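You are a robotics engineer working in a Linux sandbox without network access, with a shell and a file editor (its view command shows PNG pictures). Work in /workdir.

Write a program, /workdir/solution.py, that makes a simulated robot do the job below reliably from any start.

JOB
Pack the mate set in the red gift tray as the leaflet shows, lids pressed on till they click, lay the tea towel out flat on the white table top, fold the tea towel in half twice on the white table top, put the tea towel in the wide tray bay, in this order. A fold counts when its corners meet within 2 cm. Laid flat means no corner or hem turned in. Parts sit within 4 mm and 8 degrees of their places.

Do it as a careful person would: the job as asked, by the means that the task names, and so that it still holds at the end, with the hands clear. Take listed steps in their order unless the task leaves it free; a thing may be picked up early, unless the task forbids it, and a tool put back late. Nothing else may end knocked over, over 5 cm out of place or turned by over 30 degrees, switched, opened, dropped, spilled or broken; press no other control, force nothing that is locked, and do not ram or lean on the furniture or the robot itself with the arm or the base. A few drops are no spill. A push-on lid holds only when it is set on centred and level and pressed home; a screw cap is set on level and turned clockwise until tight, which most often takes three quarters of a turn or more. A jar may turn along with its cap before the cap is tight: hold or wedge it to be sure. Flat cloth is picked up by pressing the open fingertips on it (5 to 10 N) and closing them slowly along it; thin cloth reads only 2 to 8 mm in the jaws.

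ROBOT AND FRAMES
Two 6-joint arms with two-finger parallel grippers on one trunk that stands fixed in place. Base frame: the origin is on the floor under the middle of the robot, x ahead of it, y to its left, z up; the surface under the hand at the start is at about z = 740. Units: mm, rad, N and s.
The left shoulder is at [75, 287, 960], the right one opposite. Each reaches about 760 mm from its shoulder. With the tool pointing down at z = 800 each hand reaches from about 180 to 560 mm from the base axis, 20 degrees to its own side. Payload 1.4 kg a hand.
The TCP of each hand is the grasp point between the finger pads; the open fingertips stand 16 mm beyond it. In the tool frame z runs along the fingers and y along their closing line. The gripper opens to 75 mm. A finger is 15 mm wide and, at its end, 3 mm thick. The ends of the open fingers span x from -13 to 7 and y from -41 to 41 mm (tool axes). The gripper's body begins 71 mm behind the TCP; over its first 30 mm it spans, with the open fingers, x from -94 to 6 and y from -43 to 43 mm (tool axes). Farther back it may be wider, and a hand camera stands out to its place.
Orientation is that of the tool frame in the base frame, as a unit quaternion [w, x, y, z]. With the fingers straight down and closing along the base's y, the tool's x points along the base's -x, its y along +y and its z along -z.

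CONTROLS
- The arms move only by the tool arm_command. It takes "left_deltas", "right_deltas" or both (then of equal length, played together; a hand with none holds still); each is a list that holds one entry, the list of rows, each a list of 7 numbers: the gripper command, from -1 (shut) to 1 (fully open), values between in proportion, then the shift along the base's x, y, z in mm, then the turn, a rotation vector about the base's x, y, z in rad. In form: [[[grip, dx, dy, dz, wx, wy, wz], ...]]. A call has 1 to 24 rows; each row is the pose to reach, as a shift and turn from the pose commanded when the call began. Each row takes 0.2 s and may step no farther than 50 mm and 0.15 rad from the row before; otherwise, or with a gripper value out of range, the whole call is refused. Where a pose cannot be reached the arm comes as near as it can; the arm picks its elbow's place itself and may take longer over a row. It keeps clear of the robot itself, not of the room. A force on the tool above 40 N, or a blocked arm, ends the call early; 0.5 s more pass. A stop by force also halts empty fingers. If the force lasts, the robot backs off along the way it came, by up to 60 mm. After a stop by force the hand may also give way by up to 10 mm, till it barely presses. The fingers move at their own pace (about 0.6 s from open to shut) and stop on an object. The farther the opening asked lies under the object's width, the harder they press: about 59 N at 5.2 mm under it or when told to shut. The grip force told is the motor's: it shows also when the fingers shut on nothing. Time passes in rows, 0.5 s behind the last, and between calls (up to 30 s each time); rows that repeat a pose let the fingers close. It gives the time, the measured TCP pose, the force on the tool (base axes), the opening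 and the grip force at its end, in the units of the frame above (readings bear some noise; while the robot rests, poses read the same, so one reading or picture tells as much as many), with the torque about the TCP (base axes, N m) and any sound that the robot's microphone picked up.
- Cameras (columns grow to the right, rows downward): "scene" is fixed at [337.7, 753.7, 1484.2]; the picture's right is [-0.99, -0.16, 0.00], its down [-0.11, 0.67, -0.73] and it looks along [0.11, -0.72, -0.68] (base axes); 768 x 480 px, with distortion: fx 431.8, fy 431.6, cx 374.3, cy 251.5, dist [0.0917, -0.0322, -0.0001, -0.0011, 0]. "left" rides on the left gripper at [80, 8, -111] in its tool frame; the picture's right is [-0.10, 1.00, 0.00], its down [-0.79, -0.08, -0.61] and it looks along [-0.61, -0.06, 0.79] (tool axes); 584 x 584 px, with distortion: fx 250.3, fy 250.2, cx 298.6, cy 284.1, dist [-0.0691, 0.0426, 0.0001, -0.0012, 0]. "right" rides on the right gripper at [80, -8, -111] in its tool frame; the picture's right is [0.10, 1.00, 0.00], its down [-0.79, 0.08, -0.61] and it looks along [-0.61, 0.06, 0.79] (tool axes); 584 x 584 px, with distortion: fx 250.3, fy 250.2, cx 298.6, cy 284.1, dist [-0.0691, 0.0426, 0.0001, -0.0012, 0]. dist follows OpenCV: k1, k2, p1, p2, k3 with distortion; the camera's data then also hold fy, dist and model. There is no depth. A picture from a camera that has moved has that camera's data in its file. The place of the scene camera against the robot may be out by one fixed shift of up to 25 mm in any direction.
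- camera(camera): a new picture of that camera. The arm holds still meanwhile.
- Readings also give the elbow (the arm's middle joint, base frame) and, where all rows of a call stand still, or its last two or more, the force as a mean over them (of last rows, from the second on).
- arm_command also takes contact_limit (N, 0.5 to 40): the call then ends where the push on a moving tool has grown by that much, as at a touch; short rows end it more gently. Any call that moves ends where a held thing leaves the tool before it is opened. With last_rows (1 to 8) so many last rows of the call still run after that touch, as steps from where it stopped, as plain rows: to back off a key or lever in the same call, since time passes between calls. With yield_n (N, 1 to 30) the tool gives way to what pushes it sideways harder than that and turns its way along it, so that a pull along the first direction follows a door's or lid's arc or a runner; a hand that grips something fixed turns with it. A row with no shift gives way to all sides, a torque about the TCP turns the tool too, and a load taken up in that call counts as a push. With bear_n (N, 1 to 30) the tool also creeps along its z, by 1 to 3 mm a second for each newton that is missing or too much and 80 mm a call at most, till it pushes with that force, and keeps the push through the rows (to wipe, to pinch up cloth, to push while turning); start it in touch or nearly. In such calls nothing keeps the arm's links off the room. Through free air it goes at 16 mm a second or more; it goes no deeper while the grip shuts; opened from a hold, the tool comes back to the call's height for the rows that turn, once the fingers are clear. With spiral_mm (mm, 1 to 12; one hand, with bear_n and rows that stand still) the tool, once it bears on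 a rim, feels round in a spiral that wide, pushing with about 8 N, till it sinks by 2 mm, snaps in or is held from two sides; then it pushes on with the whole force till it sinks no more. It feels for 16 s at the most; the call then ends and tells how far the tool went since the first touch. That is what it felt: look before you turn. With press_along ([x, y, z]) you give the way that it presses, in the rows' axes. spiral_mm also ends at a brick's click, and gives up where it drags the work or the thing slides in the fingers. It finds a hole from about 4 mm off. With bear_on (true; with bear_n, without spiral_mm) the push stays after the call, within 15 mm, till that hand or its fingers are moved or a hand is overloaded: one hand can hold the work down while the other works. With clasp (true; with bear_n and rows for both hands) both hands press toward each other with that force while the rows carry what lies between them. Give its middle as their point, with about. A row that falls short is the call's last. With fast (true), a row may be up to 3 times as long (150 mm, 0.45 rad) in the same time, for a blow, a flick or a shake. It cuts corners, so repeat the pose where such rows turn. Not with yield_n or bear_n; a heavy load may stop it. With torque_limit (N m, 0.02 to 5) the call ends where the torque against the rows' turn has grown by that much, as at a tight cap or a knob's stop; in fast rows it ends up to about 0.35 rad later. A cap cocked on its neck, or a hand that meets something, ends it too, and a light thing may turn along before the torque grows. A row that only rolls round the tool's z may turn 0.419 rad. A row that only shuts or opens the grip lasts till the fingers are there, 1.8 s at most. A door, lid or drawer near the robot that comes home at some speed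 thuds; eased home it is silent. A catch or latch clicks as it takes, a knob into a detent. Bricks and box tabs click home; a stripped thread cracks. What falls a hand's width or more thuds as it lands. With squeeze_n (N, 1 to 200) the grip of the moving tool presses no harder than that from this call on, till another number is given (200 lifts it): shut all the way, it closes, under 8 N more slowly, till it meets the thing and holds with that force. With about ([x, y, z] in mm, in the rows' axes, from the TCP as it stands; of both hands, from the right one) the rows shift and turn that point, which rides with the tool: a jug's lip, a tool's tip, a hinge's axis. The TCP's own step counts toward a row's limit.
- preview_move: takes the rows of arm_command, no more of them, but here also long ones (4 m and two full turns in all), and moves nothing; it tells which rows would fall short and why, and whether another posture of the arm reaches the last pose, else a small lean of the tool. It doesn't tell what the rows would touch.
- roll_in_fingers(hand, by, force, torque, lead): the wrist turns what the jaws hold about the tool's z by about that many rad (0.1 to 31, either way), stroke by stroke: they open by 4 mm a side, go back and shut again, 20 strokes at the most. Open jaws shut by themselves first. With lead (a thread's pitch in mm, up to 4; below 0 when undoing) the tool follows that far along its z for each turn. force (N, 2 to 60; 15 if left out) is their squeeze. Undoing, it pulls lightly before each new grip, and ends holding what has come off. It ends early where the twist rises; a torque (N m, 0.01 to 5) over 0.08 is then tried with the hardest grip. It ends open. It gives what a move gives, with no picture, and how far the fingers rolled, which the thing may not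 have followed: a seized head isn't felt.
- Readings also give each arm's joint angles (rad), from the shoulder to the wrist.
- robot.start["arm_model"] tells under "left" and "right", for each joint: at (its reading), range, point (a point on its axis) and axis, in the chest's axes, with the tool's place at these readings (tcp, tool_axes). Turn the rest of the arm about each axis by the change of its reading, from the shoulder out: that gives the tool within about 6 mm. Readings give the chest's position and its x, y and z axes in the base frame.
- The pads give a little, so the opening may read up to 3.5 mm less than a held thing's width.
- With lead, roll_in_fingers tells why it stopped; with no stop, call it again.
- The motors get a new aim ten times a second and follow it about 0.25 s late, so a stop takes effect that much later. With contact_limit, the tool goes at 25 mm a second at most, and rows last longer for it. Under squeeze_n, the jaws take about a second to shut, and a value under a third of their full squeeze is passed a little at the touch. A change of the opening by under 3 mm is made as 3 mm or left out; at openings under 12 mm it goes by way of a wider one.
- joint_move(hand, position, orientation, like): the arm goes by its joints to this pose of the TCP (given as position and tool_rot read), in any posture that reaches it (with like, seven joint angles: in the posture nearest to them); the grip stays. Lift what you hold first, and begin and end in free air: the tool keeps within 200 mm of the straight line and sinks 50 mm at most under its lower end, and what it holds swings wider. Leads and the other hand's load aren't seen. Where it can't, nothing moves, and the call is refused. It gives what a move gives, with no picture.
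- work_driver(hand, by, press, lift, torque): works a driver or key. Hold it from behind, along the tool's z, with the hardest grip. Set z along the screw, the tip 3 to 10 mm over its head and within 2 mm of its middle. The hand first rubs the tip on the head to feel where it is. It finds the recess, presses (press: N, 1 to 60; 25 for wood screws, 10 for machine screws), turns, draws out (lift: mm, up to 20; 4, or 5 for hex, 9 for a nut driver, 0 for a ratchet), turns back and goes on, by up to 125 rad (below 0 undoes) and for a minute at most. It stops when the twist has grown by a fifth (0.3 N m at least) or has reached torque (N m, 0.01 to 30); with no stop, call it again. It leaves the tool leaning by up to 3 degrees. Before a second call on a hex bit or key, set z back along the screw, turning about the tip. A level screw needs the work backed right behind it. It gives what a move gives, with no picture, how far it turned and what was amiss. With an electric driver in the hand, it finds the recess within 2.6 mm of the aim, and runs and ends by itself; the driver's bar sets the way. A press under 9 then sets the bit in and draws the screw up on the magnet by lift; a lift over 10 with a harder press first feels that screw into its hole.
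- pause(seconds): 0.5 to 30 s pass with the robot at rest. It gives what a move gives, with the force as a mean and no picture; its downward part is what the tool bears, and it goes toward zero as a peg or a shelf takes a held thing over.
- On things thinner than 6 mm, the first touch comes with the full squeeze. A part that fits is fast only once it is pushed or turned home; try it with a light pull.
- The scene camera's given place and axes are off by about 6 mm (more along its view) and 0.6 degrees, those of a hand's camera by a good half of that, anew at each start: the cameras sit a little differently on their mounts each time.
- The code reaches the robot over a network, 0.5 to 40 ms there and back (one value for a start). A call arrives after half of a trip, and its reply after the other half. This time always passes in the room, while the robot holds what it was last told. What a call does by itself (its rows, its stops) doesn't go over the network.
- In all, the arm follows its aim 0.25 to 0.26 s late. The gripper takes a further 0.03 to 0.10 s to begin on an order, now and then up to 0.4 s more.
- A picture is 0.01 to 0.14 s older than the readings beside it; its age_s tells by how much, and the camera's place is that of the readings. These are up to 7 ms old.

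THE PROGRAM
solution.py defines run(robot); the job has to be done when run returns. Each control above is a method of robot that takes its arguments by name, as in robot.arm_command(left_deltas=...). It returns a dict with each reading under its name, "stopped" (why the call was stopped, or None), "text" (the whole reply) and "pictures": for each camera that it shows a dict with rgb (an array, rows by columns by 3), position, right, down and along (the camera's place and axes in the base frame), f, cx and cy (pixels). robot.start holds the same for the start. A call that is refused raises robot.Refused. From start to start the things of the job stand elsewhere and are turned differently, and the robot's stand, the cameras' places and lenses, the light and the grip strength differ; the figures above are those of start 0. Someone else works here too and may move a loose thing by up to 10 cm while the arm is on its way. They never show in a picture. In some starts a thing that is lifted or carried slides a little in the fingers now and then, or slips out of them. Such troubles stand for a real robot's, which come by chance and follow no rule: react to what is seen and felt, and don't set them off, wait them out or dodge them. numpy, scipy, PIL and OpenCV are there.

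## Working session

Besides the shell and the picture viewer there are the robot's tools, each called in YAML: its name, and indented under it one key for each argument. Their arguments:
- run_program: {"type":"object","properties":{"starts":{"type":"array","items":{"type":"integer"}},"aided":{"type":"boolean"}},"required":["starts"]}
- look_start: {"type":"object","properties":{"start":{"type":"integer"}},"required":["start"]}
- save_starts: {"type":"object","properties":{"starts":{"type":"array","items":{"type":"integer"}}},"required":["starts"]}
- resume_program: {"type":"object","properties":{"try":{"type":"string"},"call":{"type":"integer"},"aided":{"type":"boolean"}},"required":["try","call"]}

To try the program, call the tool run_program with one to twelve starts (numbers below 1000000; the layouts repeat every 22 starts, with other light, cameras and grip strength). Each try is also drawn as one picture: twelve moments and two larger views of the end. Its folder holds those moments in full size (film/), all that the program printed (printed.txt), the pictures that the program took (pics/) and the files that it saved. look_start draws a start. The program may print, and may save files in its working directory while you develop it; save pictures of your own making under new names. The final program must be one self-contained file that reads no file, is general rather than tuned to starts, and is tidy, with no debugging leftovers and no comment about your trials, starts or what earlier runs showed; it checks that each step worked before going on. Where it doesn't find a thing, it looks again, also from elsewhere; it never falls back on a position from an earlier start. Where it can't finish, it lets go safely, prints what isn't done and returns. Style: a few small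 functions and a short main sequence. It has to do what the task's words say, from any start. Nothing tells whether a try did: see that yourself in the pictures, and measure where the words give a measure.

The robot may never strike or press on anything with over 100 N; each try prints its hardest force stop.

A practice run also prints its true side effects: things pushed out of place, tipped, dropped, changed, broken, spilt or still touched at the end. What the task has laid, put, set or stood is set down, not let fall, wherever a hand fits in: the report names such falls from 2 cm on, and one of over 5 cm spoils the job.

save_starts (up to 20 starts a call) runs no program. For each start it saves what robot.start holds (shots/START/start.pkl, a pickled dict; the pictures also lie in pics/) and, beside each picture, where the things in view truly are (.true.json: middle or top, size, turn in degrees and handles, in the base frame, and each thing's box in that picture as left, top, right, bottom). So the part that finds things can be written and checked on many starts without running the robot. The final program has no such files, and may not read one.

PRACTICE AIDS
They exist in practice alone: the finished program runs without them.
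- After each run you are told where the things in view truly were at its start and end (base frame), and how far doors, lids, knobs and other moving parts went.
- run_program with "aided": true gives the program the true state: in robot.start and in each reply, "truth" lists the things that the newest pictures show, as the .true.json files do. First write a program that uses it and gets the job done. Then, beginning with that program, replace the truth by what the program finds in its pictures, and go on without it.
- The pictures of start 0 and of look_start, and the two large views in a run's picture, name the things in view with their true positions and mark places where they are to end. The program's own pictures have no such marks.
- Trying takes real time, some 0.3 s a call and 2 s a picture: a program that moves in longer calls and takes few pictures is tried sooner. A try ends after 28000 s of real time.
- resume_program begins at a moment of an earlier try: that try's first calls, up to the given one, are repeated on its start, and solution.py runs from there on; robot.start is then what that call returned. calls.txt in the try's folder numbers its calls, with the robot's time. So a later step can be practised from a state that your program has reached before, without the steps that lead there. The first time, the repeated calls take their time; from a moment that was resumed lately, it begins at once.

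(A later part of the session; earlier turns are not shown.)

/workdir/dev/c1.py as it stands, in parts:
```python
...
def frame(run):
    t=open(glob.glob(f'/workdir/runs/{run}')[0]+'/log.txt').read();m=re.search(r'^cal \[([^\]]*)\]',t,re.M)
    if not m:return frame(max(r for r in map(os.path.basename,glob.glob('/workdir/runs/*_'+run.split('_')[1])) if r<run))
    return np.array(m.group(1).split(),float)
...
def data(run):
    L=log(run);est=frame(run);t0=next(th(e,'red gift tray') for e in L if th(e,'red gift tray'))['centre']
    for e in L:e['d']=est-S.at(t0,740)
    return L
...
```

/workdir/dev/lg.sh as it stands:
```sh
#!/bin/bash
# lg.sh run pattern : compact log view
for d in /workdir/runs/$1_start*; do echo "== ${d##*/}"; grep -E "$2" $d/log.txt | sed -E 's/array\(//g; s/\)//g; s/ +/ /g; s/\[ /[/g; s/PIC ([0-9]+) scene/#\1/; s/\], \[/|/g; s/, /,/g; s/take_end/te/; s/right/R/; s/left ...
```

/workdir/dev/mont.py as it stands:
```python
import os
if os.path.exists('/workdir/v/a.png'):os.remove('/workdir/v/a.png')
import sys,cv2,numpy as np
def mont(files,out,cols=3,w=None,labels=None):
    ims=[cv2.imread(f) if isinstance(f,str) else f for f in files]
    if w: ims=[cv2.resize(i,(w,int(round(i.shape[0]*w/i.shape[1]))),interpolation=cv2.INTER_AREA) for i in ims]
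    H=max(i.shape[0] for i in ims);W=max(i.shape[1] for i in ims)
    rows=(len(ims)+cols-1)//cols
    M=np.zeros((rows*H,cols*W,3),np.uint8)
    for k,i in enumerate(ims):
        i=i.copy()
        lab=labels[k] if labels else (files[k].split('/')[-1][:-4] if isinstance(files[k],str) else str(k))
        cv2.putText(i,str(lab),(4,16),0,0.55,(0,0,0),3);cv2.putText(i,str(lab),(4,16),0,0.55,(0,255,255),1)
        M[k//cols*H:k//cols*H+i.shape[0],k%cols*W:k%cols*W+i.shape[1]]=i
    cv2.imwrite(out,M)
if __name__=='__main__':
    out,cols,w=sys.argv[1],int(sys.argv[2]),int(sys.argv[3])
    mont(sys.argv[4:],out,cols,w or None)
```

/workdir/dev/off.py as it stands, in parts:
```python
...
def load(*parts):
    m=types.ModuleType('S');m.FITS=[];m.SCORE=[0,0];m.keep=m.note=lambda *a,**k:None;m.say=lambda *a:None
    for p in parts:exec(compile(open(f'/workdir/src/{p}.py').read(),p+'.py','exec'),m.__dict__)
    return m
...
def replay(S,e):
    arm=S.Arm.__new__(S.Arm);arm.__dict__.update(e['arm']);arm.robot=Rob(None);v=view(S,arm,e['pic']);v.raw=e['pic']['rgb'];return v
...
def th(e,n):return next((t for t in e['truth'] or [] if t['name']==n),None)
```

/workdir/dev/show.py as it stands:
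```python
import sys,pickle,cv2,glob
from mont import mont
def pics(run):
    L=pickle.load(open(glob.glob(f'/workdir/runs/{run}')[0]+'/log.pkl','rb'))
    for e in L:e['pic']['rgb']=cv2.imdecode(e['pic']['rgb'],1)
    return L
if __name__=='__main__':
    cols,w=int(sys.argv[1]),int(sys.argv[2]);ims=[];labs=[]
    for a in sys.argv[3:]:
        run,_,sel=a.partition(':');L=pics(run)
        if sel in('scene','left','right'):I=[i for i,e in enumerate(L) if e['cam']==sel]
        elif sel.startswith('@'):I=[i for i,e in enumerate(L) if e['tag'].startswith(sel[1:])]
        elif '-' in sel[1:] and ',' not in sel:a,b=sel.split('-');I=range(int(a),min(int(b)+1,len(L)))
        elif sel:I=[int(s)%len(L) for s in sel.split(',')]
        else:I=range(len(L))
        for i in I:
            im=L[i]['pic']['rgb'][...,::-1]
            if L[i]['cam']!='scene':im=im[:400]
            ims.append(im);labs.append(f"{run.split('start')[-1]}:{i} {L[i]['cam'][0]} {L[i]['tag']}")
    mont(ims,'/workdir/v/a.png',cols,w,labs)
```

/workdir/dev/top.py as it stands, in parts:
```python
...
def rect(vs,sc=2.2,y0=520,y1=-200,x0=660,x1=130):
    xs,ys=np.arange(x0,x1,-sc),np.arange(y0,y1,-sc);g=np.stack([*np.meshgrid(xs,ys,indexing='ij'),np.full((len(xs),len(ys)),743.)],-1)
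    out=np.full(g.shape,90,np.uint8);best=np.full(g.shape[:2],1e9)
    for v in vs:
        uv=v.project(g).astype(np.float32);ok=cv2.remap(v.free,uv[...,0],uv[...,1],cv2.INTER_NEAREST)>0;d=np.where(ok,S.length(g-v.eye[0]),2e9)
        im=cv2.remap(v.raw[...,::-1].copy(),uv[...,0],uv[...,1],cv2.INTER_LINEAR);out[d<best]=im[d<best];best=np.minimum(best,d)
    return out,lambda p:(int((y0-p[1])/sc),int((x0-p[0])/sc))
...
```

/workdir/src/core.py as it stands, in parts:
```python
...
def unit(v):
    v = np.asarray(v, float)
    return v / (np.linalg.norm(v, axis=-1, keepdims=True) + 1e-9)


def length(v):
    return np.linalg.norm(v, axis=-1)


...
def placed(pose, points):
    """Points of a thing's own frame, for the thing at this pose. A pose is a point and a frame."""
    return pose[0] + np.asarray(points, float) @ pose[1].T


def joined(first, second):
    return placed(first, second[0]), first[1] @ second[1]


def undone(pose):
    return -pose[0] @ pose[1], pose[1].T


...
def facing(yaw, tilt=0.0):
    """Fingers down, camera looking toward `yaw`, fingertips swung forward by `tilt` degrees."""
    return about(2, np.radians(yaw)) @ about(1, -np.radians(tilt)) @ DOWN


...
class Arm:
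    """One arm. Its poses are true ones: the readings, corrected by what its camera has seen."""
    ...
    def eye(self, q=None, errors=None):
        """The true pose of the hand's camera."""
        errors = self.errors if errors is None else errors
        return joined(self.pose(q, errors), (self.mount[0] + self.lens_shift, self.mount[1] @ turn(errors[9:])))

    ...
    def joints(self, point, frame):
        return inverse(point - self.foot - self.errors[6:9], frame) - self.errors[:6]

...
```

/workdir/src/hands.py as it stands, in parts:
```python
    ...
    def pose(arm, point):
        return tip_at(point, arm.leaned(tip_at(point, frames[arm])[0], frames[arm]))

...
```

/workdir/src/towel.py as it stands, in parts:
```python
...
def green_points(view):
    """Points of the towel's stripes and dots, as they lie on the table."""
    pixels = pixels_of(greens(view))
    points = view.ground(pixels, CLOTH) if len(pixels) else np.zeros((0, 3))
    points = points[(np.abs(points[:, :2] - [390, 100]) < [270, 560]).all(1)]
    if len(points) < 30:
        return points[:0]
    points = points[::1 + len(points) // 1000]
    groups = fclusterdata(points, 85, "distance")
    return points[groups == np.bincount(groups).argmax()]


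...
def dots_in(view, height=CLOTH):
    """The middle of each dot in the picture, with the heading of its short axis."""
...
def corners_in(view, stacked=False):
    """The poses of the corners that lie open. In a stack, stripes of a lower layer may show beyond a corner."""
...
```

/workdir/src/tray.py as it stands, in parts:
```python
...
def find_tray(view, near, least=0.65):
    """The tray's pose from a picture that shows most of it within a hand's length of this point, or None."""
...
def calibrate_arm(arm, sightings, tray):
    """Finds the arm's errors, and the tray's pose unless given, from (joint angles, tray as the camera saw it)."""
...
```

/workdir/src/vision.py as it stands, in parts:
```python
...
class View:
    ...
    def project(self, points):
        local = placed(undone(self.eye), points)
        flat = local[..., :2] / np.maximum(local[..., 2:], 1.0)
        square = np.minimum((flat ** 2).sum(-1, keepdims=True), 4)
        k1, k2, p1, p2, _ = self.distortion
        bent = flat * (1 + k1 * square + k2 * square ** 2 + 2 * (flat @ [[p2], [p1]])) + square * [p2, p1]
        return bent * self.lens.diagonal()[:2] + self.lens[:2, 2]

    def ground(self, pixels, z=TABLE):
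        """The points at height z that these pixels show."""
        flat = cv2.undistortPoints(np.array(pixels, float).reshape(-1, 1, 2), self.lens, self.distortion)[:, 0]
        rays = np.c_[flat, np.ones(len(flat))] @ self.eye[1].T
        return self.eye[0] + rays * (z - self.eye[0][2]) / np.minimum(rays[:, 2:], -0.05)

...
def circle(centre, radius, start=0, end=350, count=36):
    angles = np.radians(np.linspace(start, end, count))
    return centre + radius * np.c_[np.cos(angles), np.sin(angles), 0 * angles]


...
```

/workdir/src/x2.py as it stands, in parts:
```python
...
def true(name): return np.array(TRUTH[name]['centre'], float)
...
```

View /workdir/v/a.png

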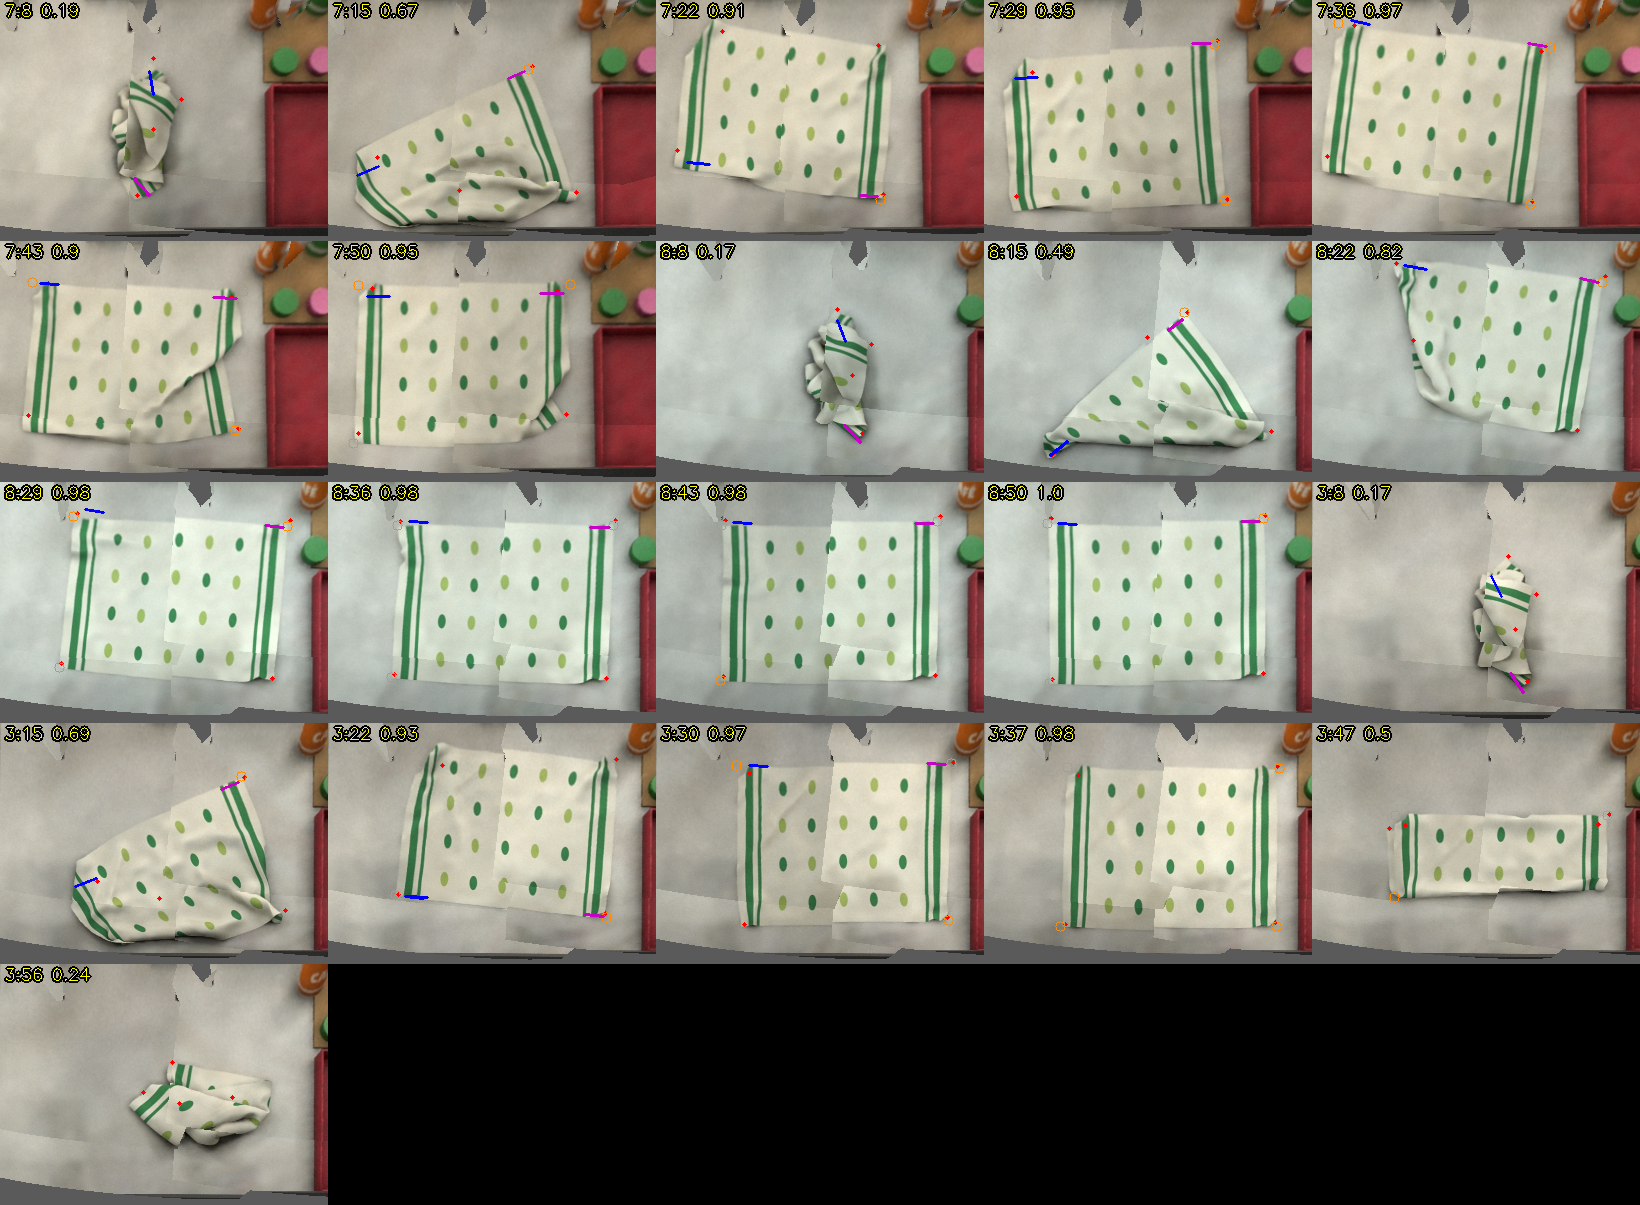

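```bash
cd /workdir/dev && python3 top.py 5 017_start0:0-45 017_start10:0-45 017_start2 017_start1 017_start5 && cp ../v/a.png ../v/b.png; ./lg.sh 017 "^(floor)" | cut -c1-420; which gcc cc g++ clang; python3 -c "import numba" ; python3 - <<'E'
import json,glob,numpy as np
for s in range(22):
    T={}
    for f in glob.glob(f'/workdir/shots/{s}/pics/*.true.json'):
        d=json.load(open(f))
        for t in (d if isinstance(d,list) else d.get('things',d)): T[t['name']]=t
    t=T.get('tea towel'); l=[v for k,v in T.items() if 'leaf' in k]
    print(s,t and np.int32(t['own_corners']).tolist(),T['red gift tray']['centre'][:2],l and (l[0]['centre'],l[0].get('size'),l[0].get('yaw')))
E
```

```text
== 017_start0
floor [4.0];floor [-1.3];floor [2.4];floor [2.9];floor [1.3];floor [4.3];floor [2.7];floor [1.5];floor [2.0];floor [-0.6];floor [2.1];floor [-2.9];floor [-2.6];floor [0.9];floor [1.5];
== 017_start1
floor [4.9];
== 017_start10
floor [2.8];floor [-3.1];floor [2.8];floor [0.9];floor [1.4];floor [1.0];floor [1.5];floor [-3.7];floor [-3.7];floor [2.4];floor [-6.8];floor [2.3];floor [-6.3];floor [2.6];floor [-6.3];
== 017_start2
floor [4.4];floor [3.5];floor [2.5];floor [-0.3];floor [1.4];floor [-0.9];floor [-0.6];floor [1.2];floor [-2.1];floor [0.9,-2.8];floor [5.0];
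== 017_start3
floor [3.3];floor [4.1];floor [1.5];floor [-0.7];floor [0.6];floor [-0.7];floor [-0.3];floor [-0.0];floor [-3.0];floor [-0.6,-2.2];floor [3.0];
== 017_start5
floor [7.8];
== 017_start7
floor [7.1];floor [3.5];floor [4.0];floor [1.2];floor [2.8];floor [2.0];floor [2.6];floor [0.9];floor [2.6];floor [-1.7];floor [2.4];floor [-1.6];floor [2.6];floor [-0.3];
== 017_start8
floor [6.0];floor [2.6];floor [5.0];floor [3.6];floor [3.4];floor [-2.3];floor [3.7];floor [-1.8];floor [3.3];floor [-1.6];floor [3.3];floor [-1.6];floor [3.5];floor [-1.8];
0 [[357, 121, 741], [512, 183, 741], [450, 93, 749], [258, 61, 741]] [360.0, -390.0] []
1 [[324, 186, 741], [463, 234, 741], [404, 150, 759], [213, 160, 741]] [310.0, -340.0] []
2 [[360, 144, 741], [520, 132, 741], [421, 77, 741], [236, 141, 741]] [310.0, -340.0] ([736.0, 167.0, 873.0], [420.0, 193.0, 265.0], -82.0)
3 [[335, 73, 741], [496, 90, 741], [413, 27, 782], [222, 47, 741]] [310.0, -390.0] []
4 [[334, 200, 741], [498, 203, 741], [412, 131, 741], [206, 194, 741]] [310.0, -290.0] ([697.0, 200.0, 873.0], [420.0, 193.0, 265.0], -76.0)
5 [[307, 150, 741], [471, 162, 741], [387, 92, 770], [204, 137, 741]] [310.0, -340.0] []
6 [[392, 166, 741], [545, 198, 741], [468, 118, 756], [273, 133, 741]] [310.0, -340.0] []
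7 [[368, 174, 741], [525, 175, 741], [434, 114, 749], [222, 211, 742]] [310.0, -290.0] []
8 [[368, 85, 741], [513, 118, 741], [435, 43, 762], [239, 62, 741]] [310.0, -390.0] []
9 [[326, 122, 741], [482, 113, 741], [385, 41, 741], [212, 101, 741]] [310.0, -340.0] []
10 [[393, 62, 741], [519, 151, 741], [489, 43, 741], [286, 1, 741]] [310.0, -390.0] ([693.0, 92.0, 873.0], [420.0, 193.0, 265.0], -104.0)
11 [[323, 185, 741], [486, 197, 741], [399, 121, 755], [180, 215, 741]] [310.0, -290.0] []
12 [[399, 112, 741], [532, 190, 741], [489, 76, 741], [299, 53, 741]] [310.0, -390.0] []
13 [[333, 128, 741], [477, 197, 741], [418, 103, 750], [231, 78, 741]] [310.0, -390.0] []
14 [[360, 144, 741], [515, 209, 741], [450, 127, 741], [225, 108, 741]] [310.0, -390.0] ([728.0, 95.0, 873.0], [420.0, 193.0, 265.0], -85.0)
15 [[352, 121, 741], [492, 196, 741], [435, 105, 748], [263, 59, 741]] [310.0, -390.0] []
16 [[362, 140, 741], [528, 122, 741], [423, 69, 741], [240, 147, 741]] [310.0, -390.0] []
17 [[323, 103, 741], [481, 156, 741], [406, 61, 746], [201, 79, 741]] [310.0, -390.0] []
18 [[326, 92, 741], [481, 84, 741], [393, 19, 750], [201, 87, 741]] [310.0, -390.0] []
19 [[377, 106, 741], [541, 91, 741], [456, 37, 741], [258, 129, 741]] [310.0, -390.0] []
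20 [[381, 80, 741], [517, 152, 741], [456, 56, 746], [271, 38, 741]] [310.0, -390.0] []
21 [[315, 97, 741], [477, 128, 741], [404, 51, 741], [199, 60, 741]] [310.0, -390.0] []which: no gcc in (/usr/local/sbin:/usr/local/bin:/usr/sbin:/usr/bin:/sbin:/bin)
which: no cc in (/usr/local/sbin:/usr/local/bin:/usr/sbin:/usr/bin:/sbin:/bin)
which: no g++ in (/usr/local/sbin:/usr/local/bin:/usr/sbin:/usr/bin:/sbin:/bin)
which: no clang in (/usr/local/sbin:/usr/local/bin:/usr/sbin:/usr/bin:/sbin:/bin)
Traceback (most recent call last):
  File "<string>", line 1, in <module>
    import numba
ModuleNotFoundError: No module named 'numba'
```

View /workdir/v/b.png

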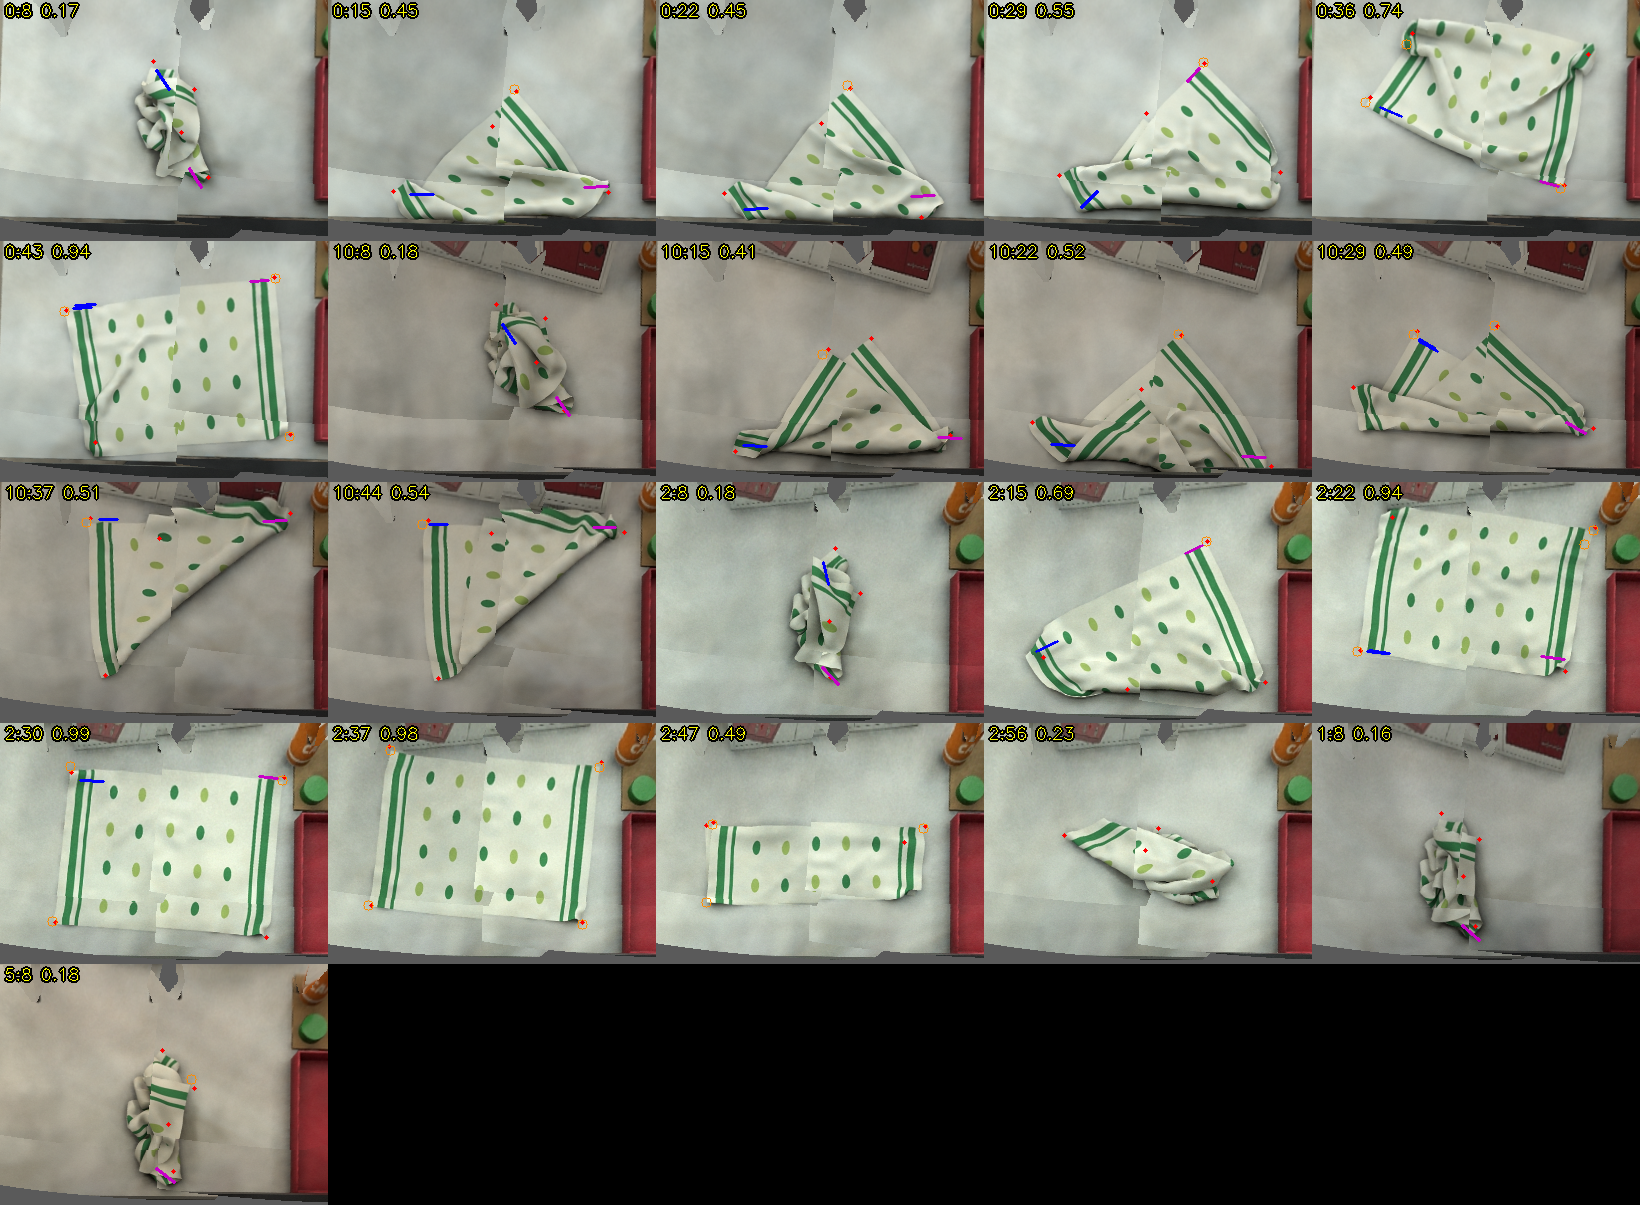

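```bash
cd /workdir/dev && python3 - <<'E'
from show import *
for r in ('013_start0','014_start0','016_start6'):
    print(r,[(i,e['tag']) for i,e in enumerate(pics(r)) if e['tag']!='cal'][:44])
E
grep -E "floor|held|MID" ../runs/016_start6/log.txt | head -30; sed -n '1,3p;194,199p' ../runs/016_start6/calls.txt | cut -c1-150; wc -l ../runs/016_start6/calls.txt; ls ../runs/016_start6; python3 show.py 4 400 016_start6:@"T fold2" 016_start6:@fold2
```

```text
013_start0 [(8, 'T overview'), (9, 'T end'), (10, 'T pinched'), (11, 'T end'), (12, 'T end'), (13, 'T pinched'), (14, 'lay'), (15, 'lay'), (16, 'T overview'), (17, 'T end'), (18, 'T end'), (19, 'T end'), (20, 'T pinched')]
014_start0 [(8, 'T overview'), (9, 'T overview'), (10, 'T overview'), (11, 'T end'), (12, 'T end'), (13, 'T end'), (14, 'T end'), (15, 'lay'), (16, 'T overview'), (17, 'T overview'), (18, 'T overview'), (19, 'T end'), (20, 'T end'), (21, 'T end'), (22, 'T end')]
016_start6 [(0, 'T corner'), (1, 'T corner'), (2, 'T corner'), (3, 'hang'), (4, 'T hang'), (5, 'lay'), (6, 'T laid'), (7, 'T laid'), (8, 'T overview'), (9, 'T overview'), (10, 'T overview'), (11, 'flat'), (12, 'T fold pair'), (13, 'T pinched'), (14, 'T fold pair'), (15, 'T pinched'), (16, 'fold1 hang'), (17, 'T fold1 hang'), (18, 'T fold1 laid'), (19, 'T fold1 laid'), (20, 'T fold1 overview'), (21, 'T fold1 overview'), (22, 'T fold1 overview'), (23, 'fold1'), (24, 'T fold pair'), (25, 'T pinched'), (26, 'fold2 hang'), (27, 'T fold2 hang'), (28, 'T fold2 laid'), (29, 'T fold2 overview'), (30, 'T fold2 overview'), (31, 'T fold2 overview'), (32, 'fold2')]
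floor 3.5
floor -3.3
  t441.1 r78 l n16 [523.8 385.6 764.7] e [-3.9  2.1 -3.1] [-0.   1.1  0.1] F [-1.7  0.4 -1.6] op 0.2  stopped in row 16 (left hand): the held thing left the tool; the commanded pose is now the measured one
    >> ['stopped in row 16 (left hand): the held thing left the tool; the commanded pose is now the measured one']
floor -3.2
floor 1.4
MID right [388.6 -66.6 742.1] 2.9
floor -3.9
MID left [402.7 366.8 739.7] 1.9
floor 6.9
MID [366.4 158.4 738.1] 5.0
1 1.4 s arm_command
2 1.4 s camera
3 5.3 s arm_command
194 395.9 s arm_command
195 399.9 s arm_command
196 403.8 s arm_command
197 405.1 s arm_command
198 408.0 s arm_command
199 408.1 s camera
292 ../runs/016_start6/calls.txt
calls.txt
film
film.png
log.pkl
log.txt
pics
printed.txt
solution.py
```

View /workdir/v/a.png

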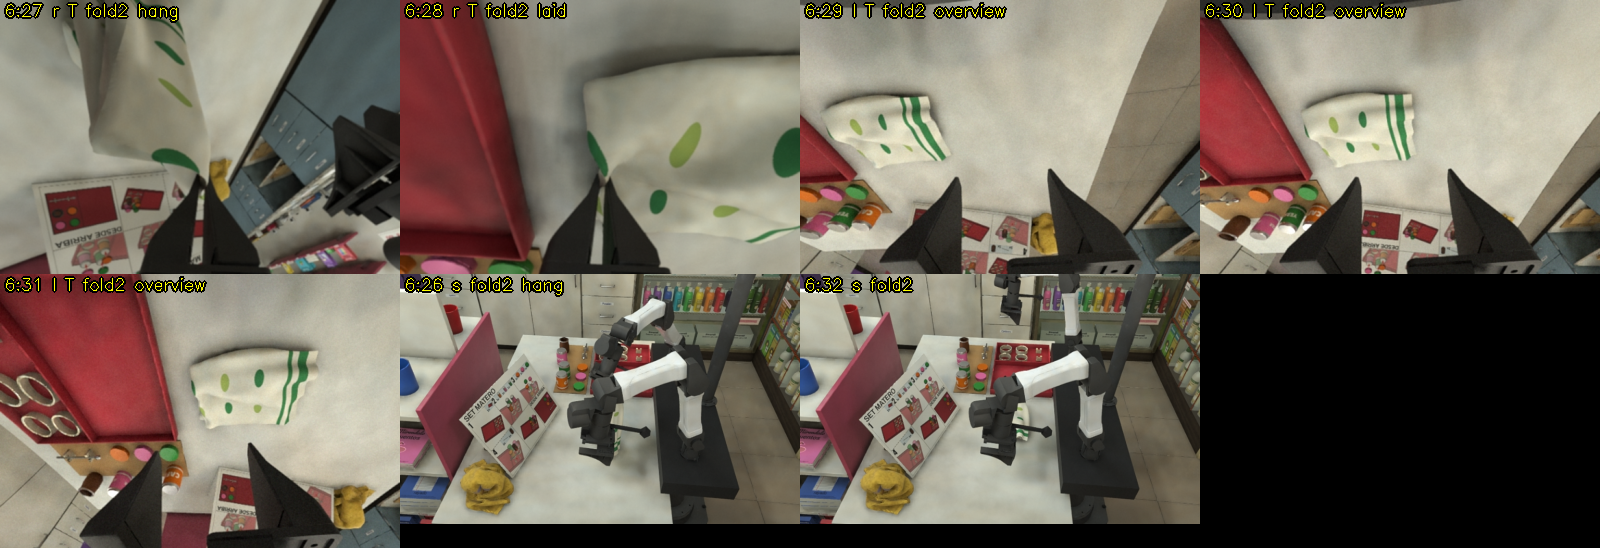

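```bash
cd /workdir/dev && cat > heap.py <<'E'
"""heap.py cols run:pic ... : zoom on the heap, turned so that base x is up, with true corners"""
from top import *
ims=[];labs=[]
for a in sys.argv[2:]:
    run,i=a.split(':');L=data(run);e=L[int(i)];v=replay(S,e);t=np.array(th(e,'tea towel')['own_corners'])+e['d'];c=t.mean(0)
    im,px=rect([v],0.85,c[1]+150,c[1]-130,c[0]+190,c[0]-200)
    for k,p in enumerate(t):
        q=px(v.ground(v.project(p),743)[0]);cv2.circle(im,q,3,(0,0,255),-1);cv2.putText(im,f'{k} z{p[2]-740:.0f}',(q[0]+5,q[1]),0,.4,(0,0,255))
    ims.append(im);labs.append(f"{run[9:]}:{i} {v.eye[0][:2].round()}")
mont(ims,'../v/a.png',int(sys.argv[1]),None,labs)
E
python3 heap.py 5 017_start{0,1,2,3,5,7,8,10}:10 014_start6:9 013_start4:8
```

```text
(no output)
```

View /workdir/v/a.png

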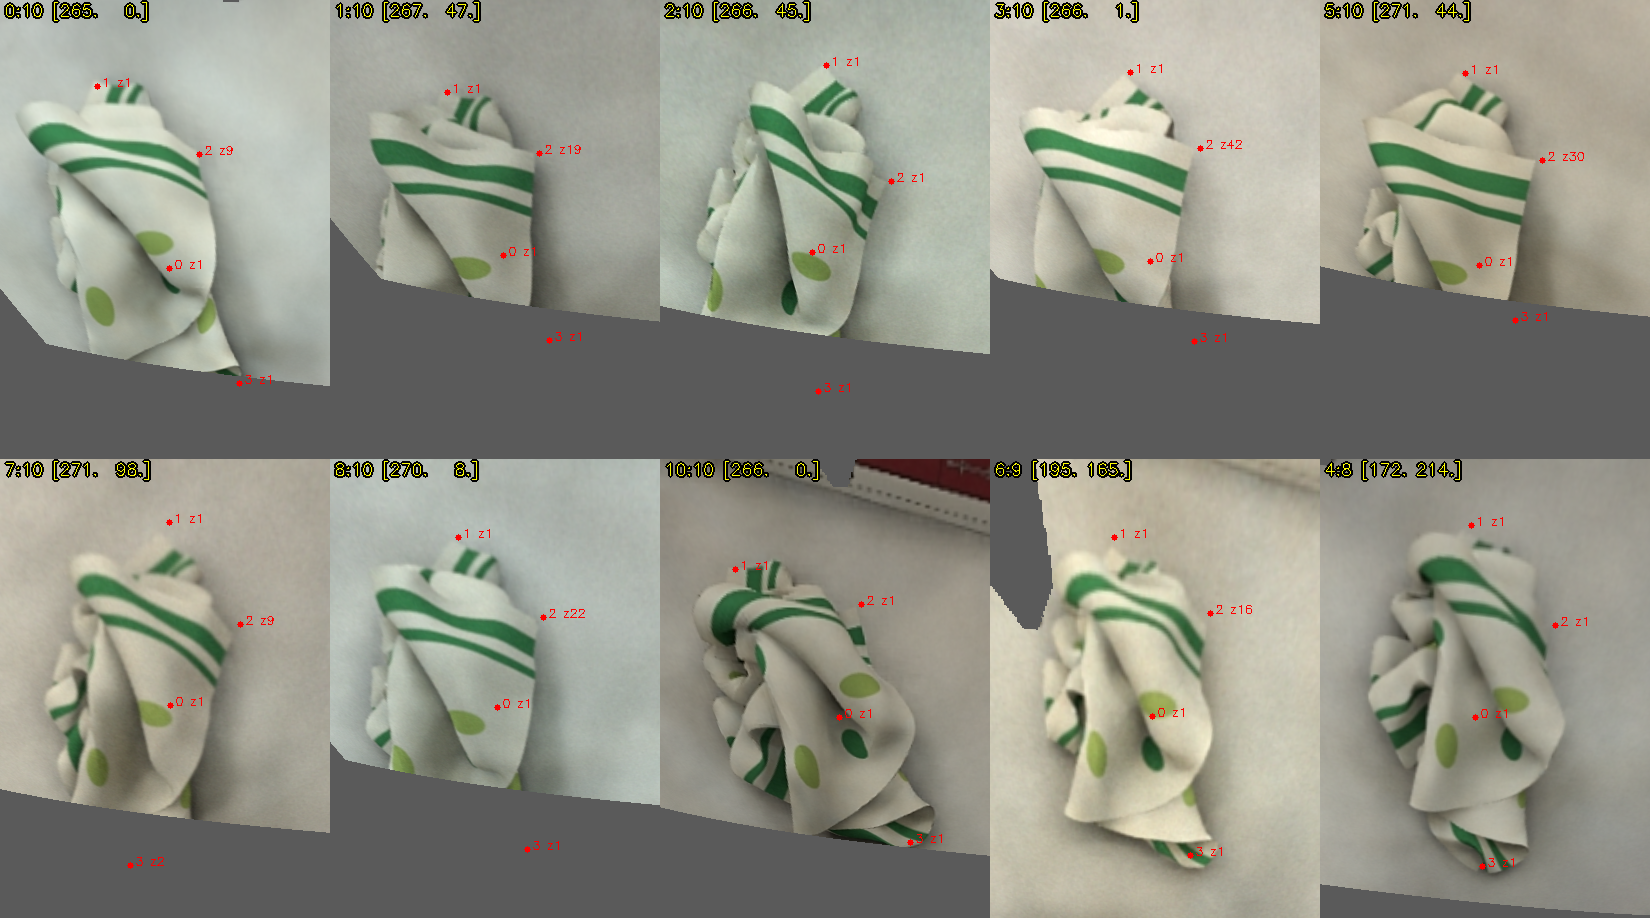

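```bash
cd /workdir/dev && cat off.py | head -40; cat > k1.py <<'E'
from c1 import *
S=load('core','vision','tray','towel')
from scipy.optimize import least_squares
from scipy.cluster.hierarchy import fclusterdata
np.set_printoptions(precision=1,suppress=True,linewidth=200)
spread=np.r_[np.radians([1,1,1,3,3,3]),10,10,10,np.radians([.4]*3)]
import pickle
out={}
for run,ov in (('017_start8',(29,36,43,50)),('017_start7',(22,29,36)),('017_start3',(22,30,37)),('017_start2',(22,30,37)),('017_start0',(43,))):
    L=data(run);tray=(frame(run),None)
    cal={'left':[],'right':[]};
    for e in L[:8]:
        v=replay(S,e);seen=S.find_tray(v,tray[0])
        if seen:cal[e['cam']].append((v.q,S.joined(S.undone(v.eye),seen)))
    V=[]
    for i,e in enumerate(L):
        if i<min(ov) or i>max(ov)+8 or e['cam']=='scene':continue
        v=replay(S,e);t=np.array(th(e,'tea towel')['own_corners'])+e['d']
        loc=lambda p:S.unit(S.placed(S.undone(v.eye),p))
        V.append(dict(i=i,cam=e['cam'],tag=e['tag'],q=v.q,arm=e['arm'],true=t,dots=[loc(m) for m,_ in S.dots_in(v)],corners=[loc(c[0]) for c in S.corners_in(v)]))
    out[run]=dict(cal=cal,V=V,ov=ov,tray=tray[0])
pickle.dump(out,open('k1.pkl','wb'))
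E
time python3 k1.py
```

```text
"""offline harness: load src parts, rebuild Views from logs"""
import sys,pickle,cv2,glob,types,numpy as np
from mont import mont
np.set_printoptions(precision=1,suppress=True,linewidth=200)
def load(*parts):
    m=types.ModuleType('S');m.FITS=[];m.SCORE=[0,0];m.keep=m.note=lambda *a,**k:None;m.say=lambda *a:None
    for p in parts:exec(compile(open(f'/workdir/src/{p}.py').read(),p+'.py','exec'),m.__dict__)
    return m
class Rob:
    def __init__(s,start):s.start=start;s.pic=None
    def camera(s,camera):return dict(pictures={camera:s.pic})
def start(n):return pickle.load(open(f'/workdir/shots/{n}/start.pkl','rb'))
def view(S,arm,pic):
    arm.robot.pic=pic;return S.View(arm)
def log(run):
    L=pickle.load(open(glob.glob(f'/workdir/runs/{run}')[0]+'/log.pkl','rb'))
    for e in L:
        if e['pic']['rgb'].ndim<3:e['pic']['rgb']=cv2.imdecode(e['pic']['rgb'],1)
    return L
def replay(S,e):
    arm=S.Arm.__new__(S.Arm);arm.__dict__.update(e['arm']);arm.robot=Rob(None);v=view(S,arm,e['pic']);v.raw=e['pic']['rgb'];return v
def canvas(v,sc=2,gamma=.75):
    im=getattr(v,'raw',v.rgb*190);im=(np.clip(im/255.,0,1)**gamma*255).astype(np.uint8)
    return cv2.resize(im[...,::-1],None,fx=sc,fy=sc,interpolation=cv2.INTER_CUBIC)
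def dots(im,uv,sc=2,col=(0,255,255),r=1):
    for u in (np.reshape(uv,(-1,2))+.5)*sc-.5:
        if abs(u).max()<5000:cv2.circle(im,(int(u[0]*16),int(u[1]*16)),int(16*r),col,-1,cv2.LINE_AA,4)
    return im
def drawfit(S,v,pose,sc=2,im=None,k=-1):
    im=canvas(v,sc) if im is None else im;found,hit=S.FITS[k];i=0
    for w,P,px,n in found:
        h=hit[i:i+len(P)];i+=len(P)
        if w is v:uv=v.project(S.placed(pose,P));dots(im,uv[h],sc,(0,255,0));dots(im,uv[~h],sc,(255,0,255))
    return im
def crop(im,uv,r,sc=2):
    u,w=(np.array(uv)*sc).astype(int);r=int(r*sc);return cv2.getRectSubPix(im,(2*r,2*r),(float(u),float(w)))
def th(e,n):return next((t for t in e['truth'] or [] if t['name']==n),None)
real	0m27.165s
user	0m26.065s
sys	0m1.353s
```

```bash
cd /workdir/dev && cat > k2.py <<'E'
from c1 import *
S=load('core','vision','tray','towel')
from scipy.optimize import least_squares
from scipy.cluster.hierarchy import fclusterdata
np.set_printoptions(precision=1,suppress=True,linewidth=200)
D=pickle.load(open('k1.pkl','rb'))
spread=np.r_[np.radians([1,1,1,3,3,3]),10,10,10,np.radians([.4]*3)]
def mk(d):
    a=S.Arm.__new__(S.Arm);a.__dict__.update(d);return a
def gr(a,q,err,rays,z=742):
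    p,R=a.eye(q,err);r=np.reshape(rays,(-1,3))@R.T;return p+r*(z-p[2])/r[:,2:]
for run,d in D.items():
    A={c:mk(next(v['arm'] for v in d['V'] if v['cam']==c)) for c in('left','right')}
    tray=S.calibrate_arm(mk(A['right'].__dict__),d['cal']['right'],None)[0]
    def report(tag,err,cam='left'):
        E={}
        for v in d['V']:
            if v['cam']!=cam:continue
            for c in gr(A[cam],v['q'],err,v['corners']):
                k=S.length(v['true']-c).argmin();e=(c-v['true'][k])[:2]
                if S.length(e)<45:E.setdefault((v['tag'][2:5],int(c[0]>400),int(c[1]>150)),[]).append(e)
        print(' ',tag,' '.join(f"{k[0]}{'NF'[k[1]]}{'RL'[k[2]]}{np.median(E[k],0)}" for k in sorted(E)))
    print(run);report('right',A['right'].errors,'right');report('before',A['left'].errors)
    a=A['left'];o=d['ov'][0]
    for useR in(0,1):
      vs=[v for v in d['V'] if o<=v['i']<o+4]+[v for v in d['V'] if v['i']==o+4 and useR]
      pts=lambda err:np.vstack([gr(A[v['cam']],v['q'],err if v['cam']=='left' else None,v['dots']) for v in vs])
      x=np.zeros(12)+a.errors/spread
      for it in range(3):
        g=fclusterdata(pts(x*spread),28,'distance',method='average');M=(g[:,None]==g)*1.;M/=M.sum(1,keepdims=True)
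        def f(x):
            t=np.array([(S.placed(S.joined(a.eye(q,x*spread),s),S.TRAY_CORNERS)-S.placed(tray,S.TRAY_CORNERS)).ravel() for q,s in d['cal']['left']])
            p=pts(x*spread)[:,:2];return np.r_[(t/(2.5+(t**2).mean(1,keepdims=True)/2.5)).ravel(),((p-M@p)/2).ravel(),x]
        x=least_squares(f,x,loss='soft_l1').x
      p=pts(x*spread)[:,:2];p0=pts(a.errors)[:,:2]
      report(f'after{useR} n{len(p)} rms {np.median(S.length(p0-M@p0)):.1f}>{np.median(S.length(p-M@p)):.1f}',x*spread)
    q=a.joints(np.array([550,350,756.]),S.facing(0,12))
    print('   err',np.degrees(a.errors[:6]),a.errors[6:9],'>',np.degrees(x*spread)[:6],(x*spread)[6:9],np.degrees(x*spread)[9:],'tip',a.pose(q,x*spread)[0]-a.pose(q)[0])
E
python3 k2.py
```

```text
017_start8
  right endFR[-5.   5.5]
  before endFL[-7.4  4.2] oveNL[-8.4  6.8] oveFR[-15.3   9.4] oveFL[-7.7  8.5]
  after0 n79 rms 6.1>0.6 endFL[ -7.  -15.4] oveNL[-12.6 -10.9] oveFR[-19.3 -19.7] oveFL[-11.9 -13.1]
  after1 n82 rms 6.0>0.6 endFL[ 2.9 10.6] oveNL[-4.2 10.9] oveFR[-3.1  4.2] oveFL[-2.4 13. ]
   err [-0.   0.3  0.2  2.2  0.8  0.3] [0.8 3.9 0.8] > [-0.1 -0.2  0.5  1.5  0.  -0.4] [ 4.8 16.7  8.2] [ 0.5 -0.1 -0.1] tip [7.2 9.5 9.9]
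017_start7
  right endNR[-14.2   5. ] endFR[11.9 -6.3]
  before endFL[11.7 23.8] oveNR[-8.3  5.1] oveFR[ -5.8 -17.1] oveFL[ 1.6 36.5]
  after0 n81 rms 5.3>0.8 endFL[31.5 -3.4] oveNR[ -6.5 -18.7] oveFR[ -3.7 -26. ] oveFL[25.9  8.3]
  after1 n93 rms 5.3>0.9 endFL[23.2 34.6] oveNR[-9.8  5.3] oveFR[ 10.6 -20.2]
   err [ 0.4  0.4 -0.2 -1.   0.8 -5.3] [-9.3  8.3  2.2] > [ 0.7  0.2  0.1 -2.1 -0.3 -5.1] [-12.9  19.9  15. ] [0.5 0.4 0.2] tip [-0.  11.5 13.2]
017_start3
  right endNR[-15.2  -3.7] endFR[5.2 7.2] folNR[-16.   -0.5] pinNR[-17.7  -2.3]
  before endNL[-1.1  7.2] endFL[18.8 18.9] folNL[-8.2  7.5] folFL[14.1 19.7] oveNR[-7.8 -1.4] oveNL[-3.1  7.7] oveFR[-6.5  3.5] oveFL[17.8 26.7] pinNL[-5.2  3. ]
  after0 n78 rms 5.0>0.9 endNL[ 1.3 -3.5] endFL[24.1  3.1] folNL[-6.  -3.1] folFL[28.6  7. ] oveNR[-20.  -21.7] oveNL[-2.4 -5.1] oveFR[ -8.4 -22.4] oveFL[25.4 10.5] pinNL[-6.  -2.8]
  after1 n91 rms 5.0>0.9 endNL[-2.4 11.6] endFL[20.6 22.6] folNL[-9.7 10.9] folFL[24.9 26.1] oveNR[-17.5  -7.2] oveNL[-6.5  9.8] oveFR[-5.7 -2.3] oveFL[21.5 30.1] pinNL[-9.3 11.7]
   err [ 0.2  0.2  0.   0.1 -1.3  2.8] [ 1.2  2.1 -0.9] > [ 0.2 -0.1 -0.7  0.1 -2.   2.7] [-6.   9.6  4. ] [ 0.7 -0.1  0. ] tip [-1.2  5.9 11.1]
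017_start2
  right endFR[5.1 6.1] pinFR[-0.4  3.9]
  before endNL[0.3 3.3] endFL[28.2 13.4] folNL[0.  3.2] oveNR[-4.5 -0.5] oveNL[-0.4  6.6] oveFR[-15.3  10.6] oveFL[13.3  2.4] pinFL[ -7.7 -10. ]
  after0 n84 rms 6.8>0.6 endNL[12.2 -3.7] endFR[-16.4 -10.9] folNL[8.6 0.2] oveNR[-11.2 -10.4] oveNL[13.6 -1.8] oveFR[-10.4 -15. ] oveFL[ 28.5 -14.9] pinFL[  6.6 -15.4]
  after1 n97 rms 6.2>0.7 endNL[0.8 7.6] endFR[-13.8   5.3] folNL[-4.2 10.6] oveNR[-11.   -2.9] oveNL[2.1 8.4] oveFR[-6.6  0.9] oveFL[19.8  4.1] pinFL[-1.  4.]
   err [-0.8  0.1 -0.3 -0.6  1.3  0.8] [-6.5 -6.6 -1.7] > [-0.3  0.4 -0.2 -1.5 -0.2  0.8] [-14.3   1.8   6.2] [-0.5  0.4  0.3] tip [-5.2  8.4  5.3]
017_start0
  right endFR[3.7 3.3]
  before endFL[0.7 3.1] oveNR[-4.7  1.2] oveFR[-10.8   0.4] oveFL[-0.7  4.2]
  after0 n71 rms 8.1>0.6 endFL[-14.   -7.6] oveNR[-32.7 -16.5] oveFR[-21.5 -19.3] oveFL[-18.2  -5.1]
  after1 n74 rms 8.0>0.6 endFL[ 9.7 12.1] oveNR[-5.5 -0.1] oveFR[ 6.3 -0.2] oveFL[ 5.8 14.6]
   err [ 0.4  0.5  0.3  2.4 -1.   1.1] [22.1  0.5  0.3] > [ 0.2 -0.6  0.2  2.3 -1.7 -0.5] [22.1 15.3  3.2] [0.2 0.2 0.1] tip [ 5.8 10.6 12.5]
```

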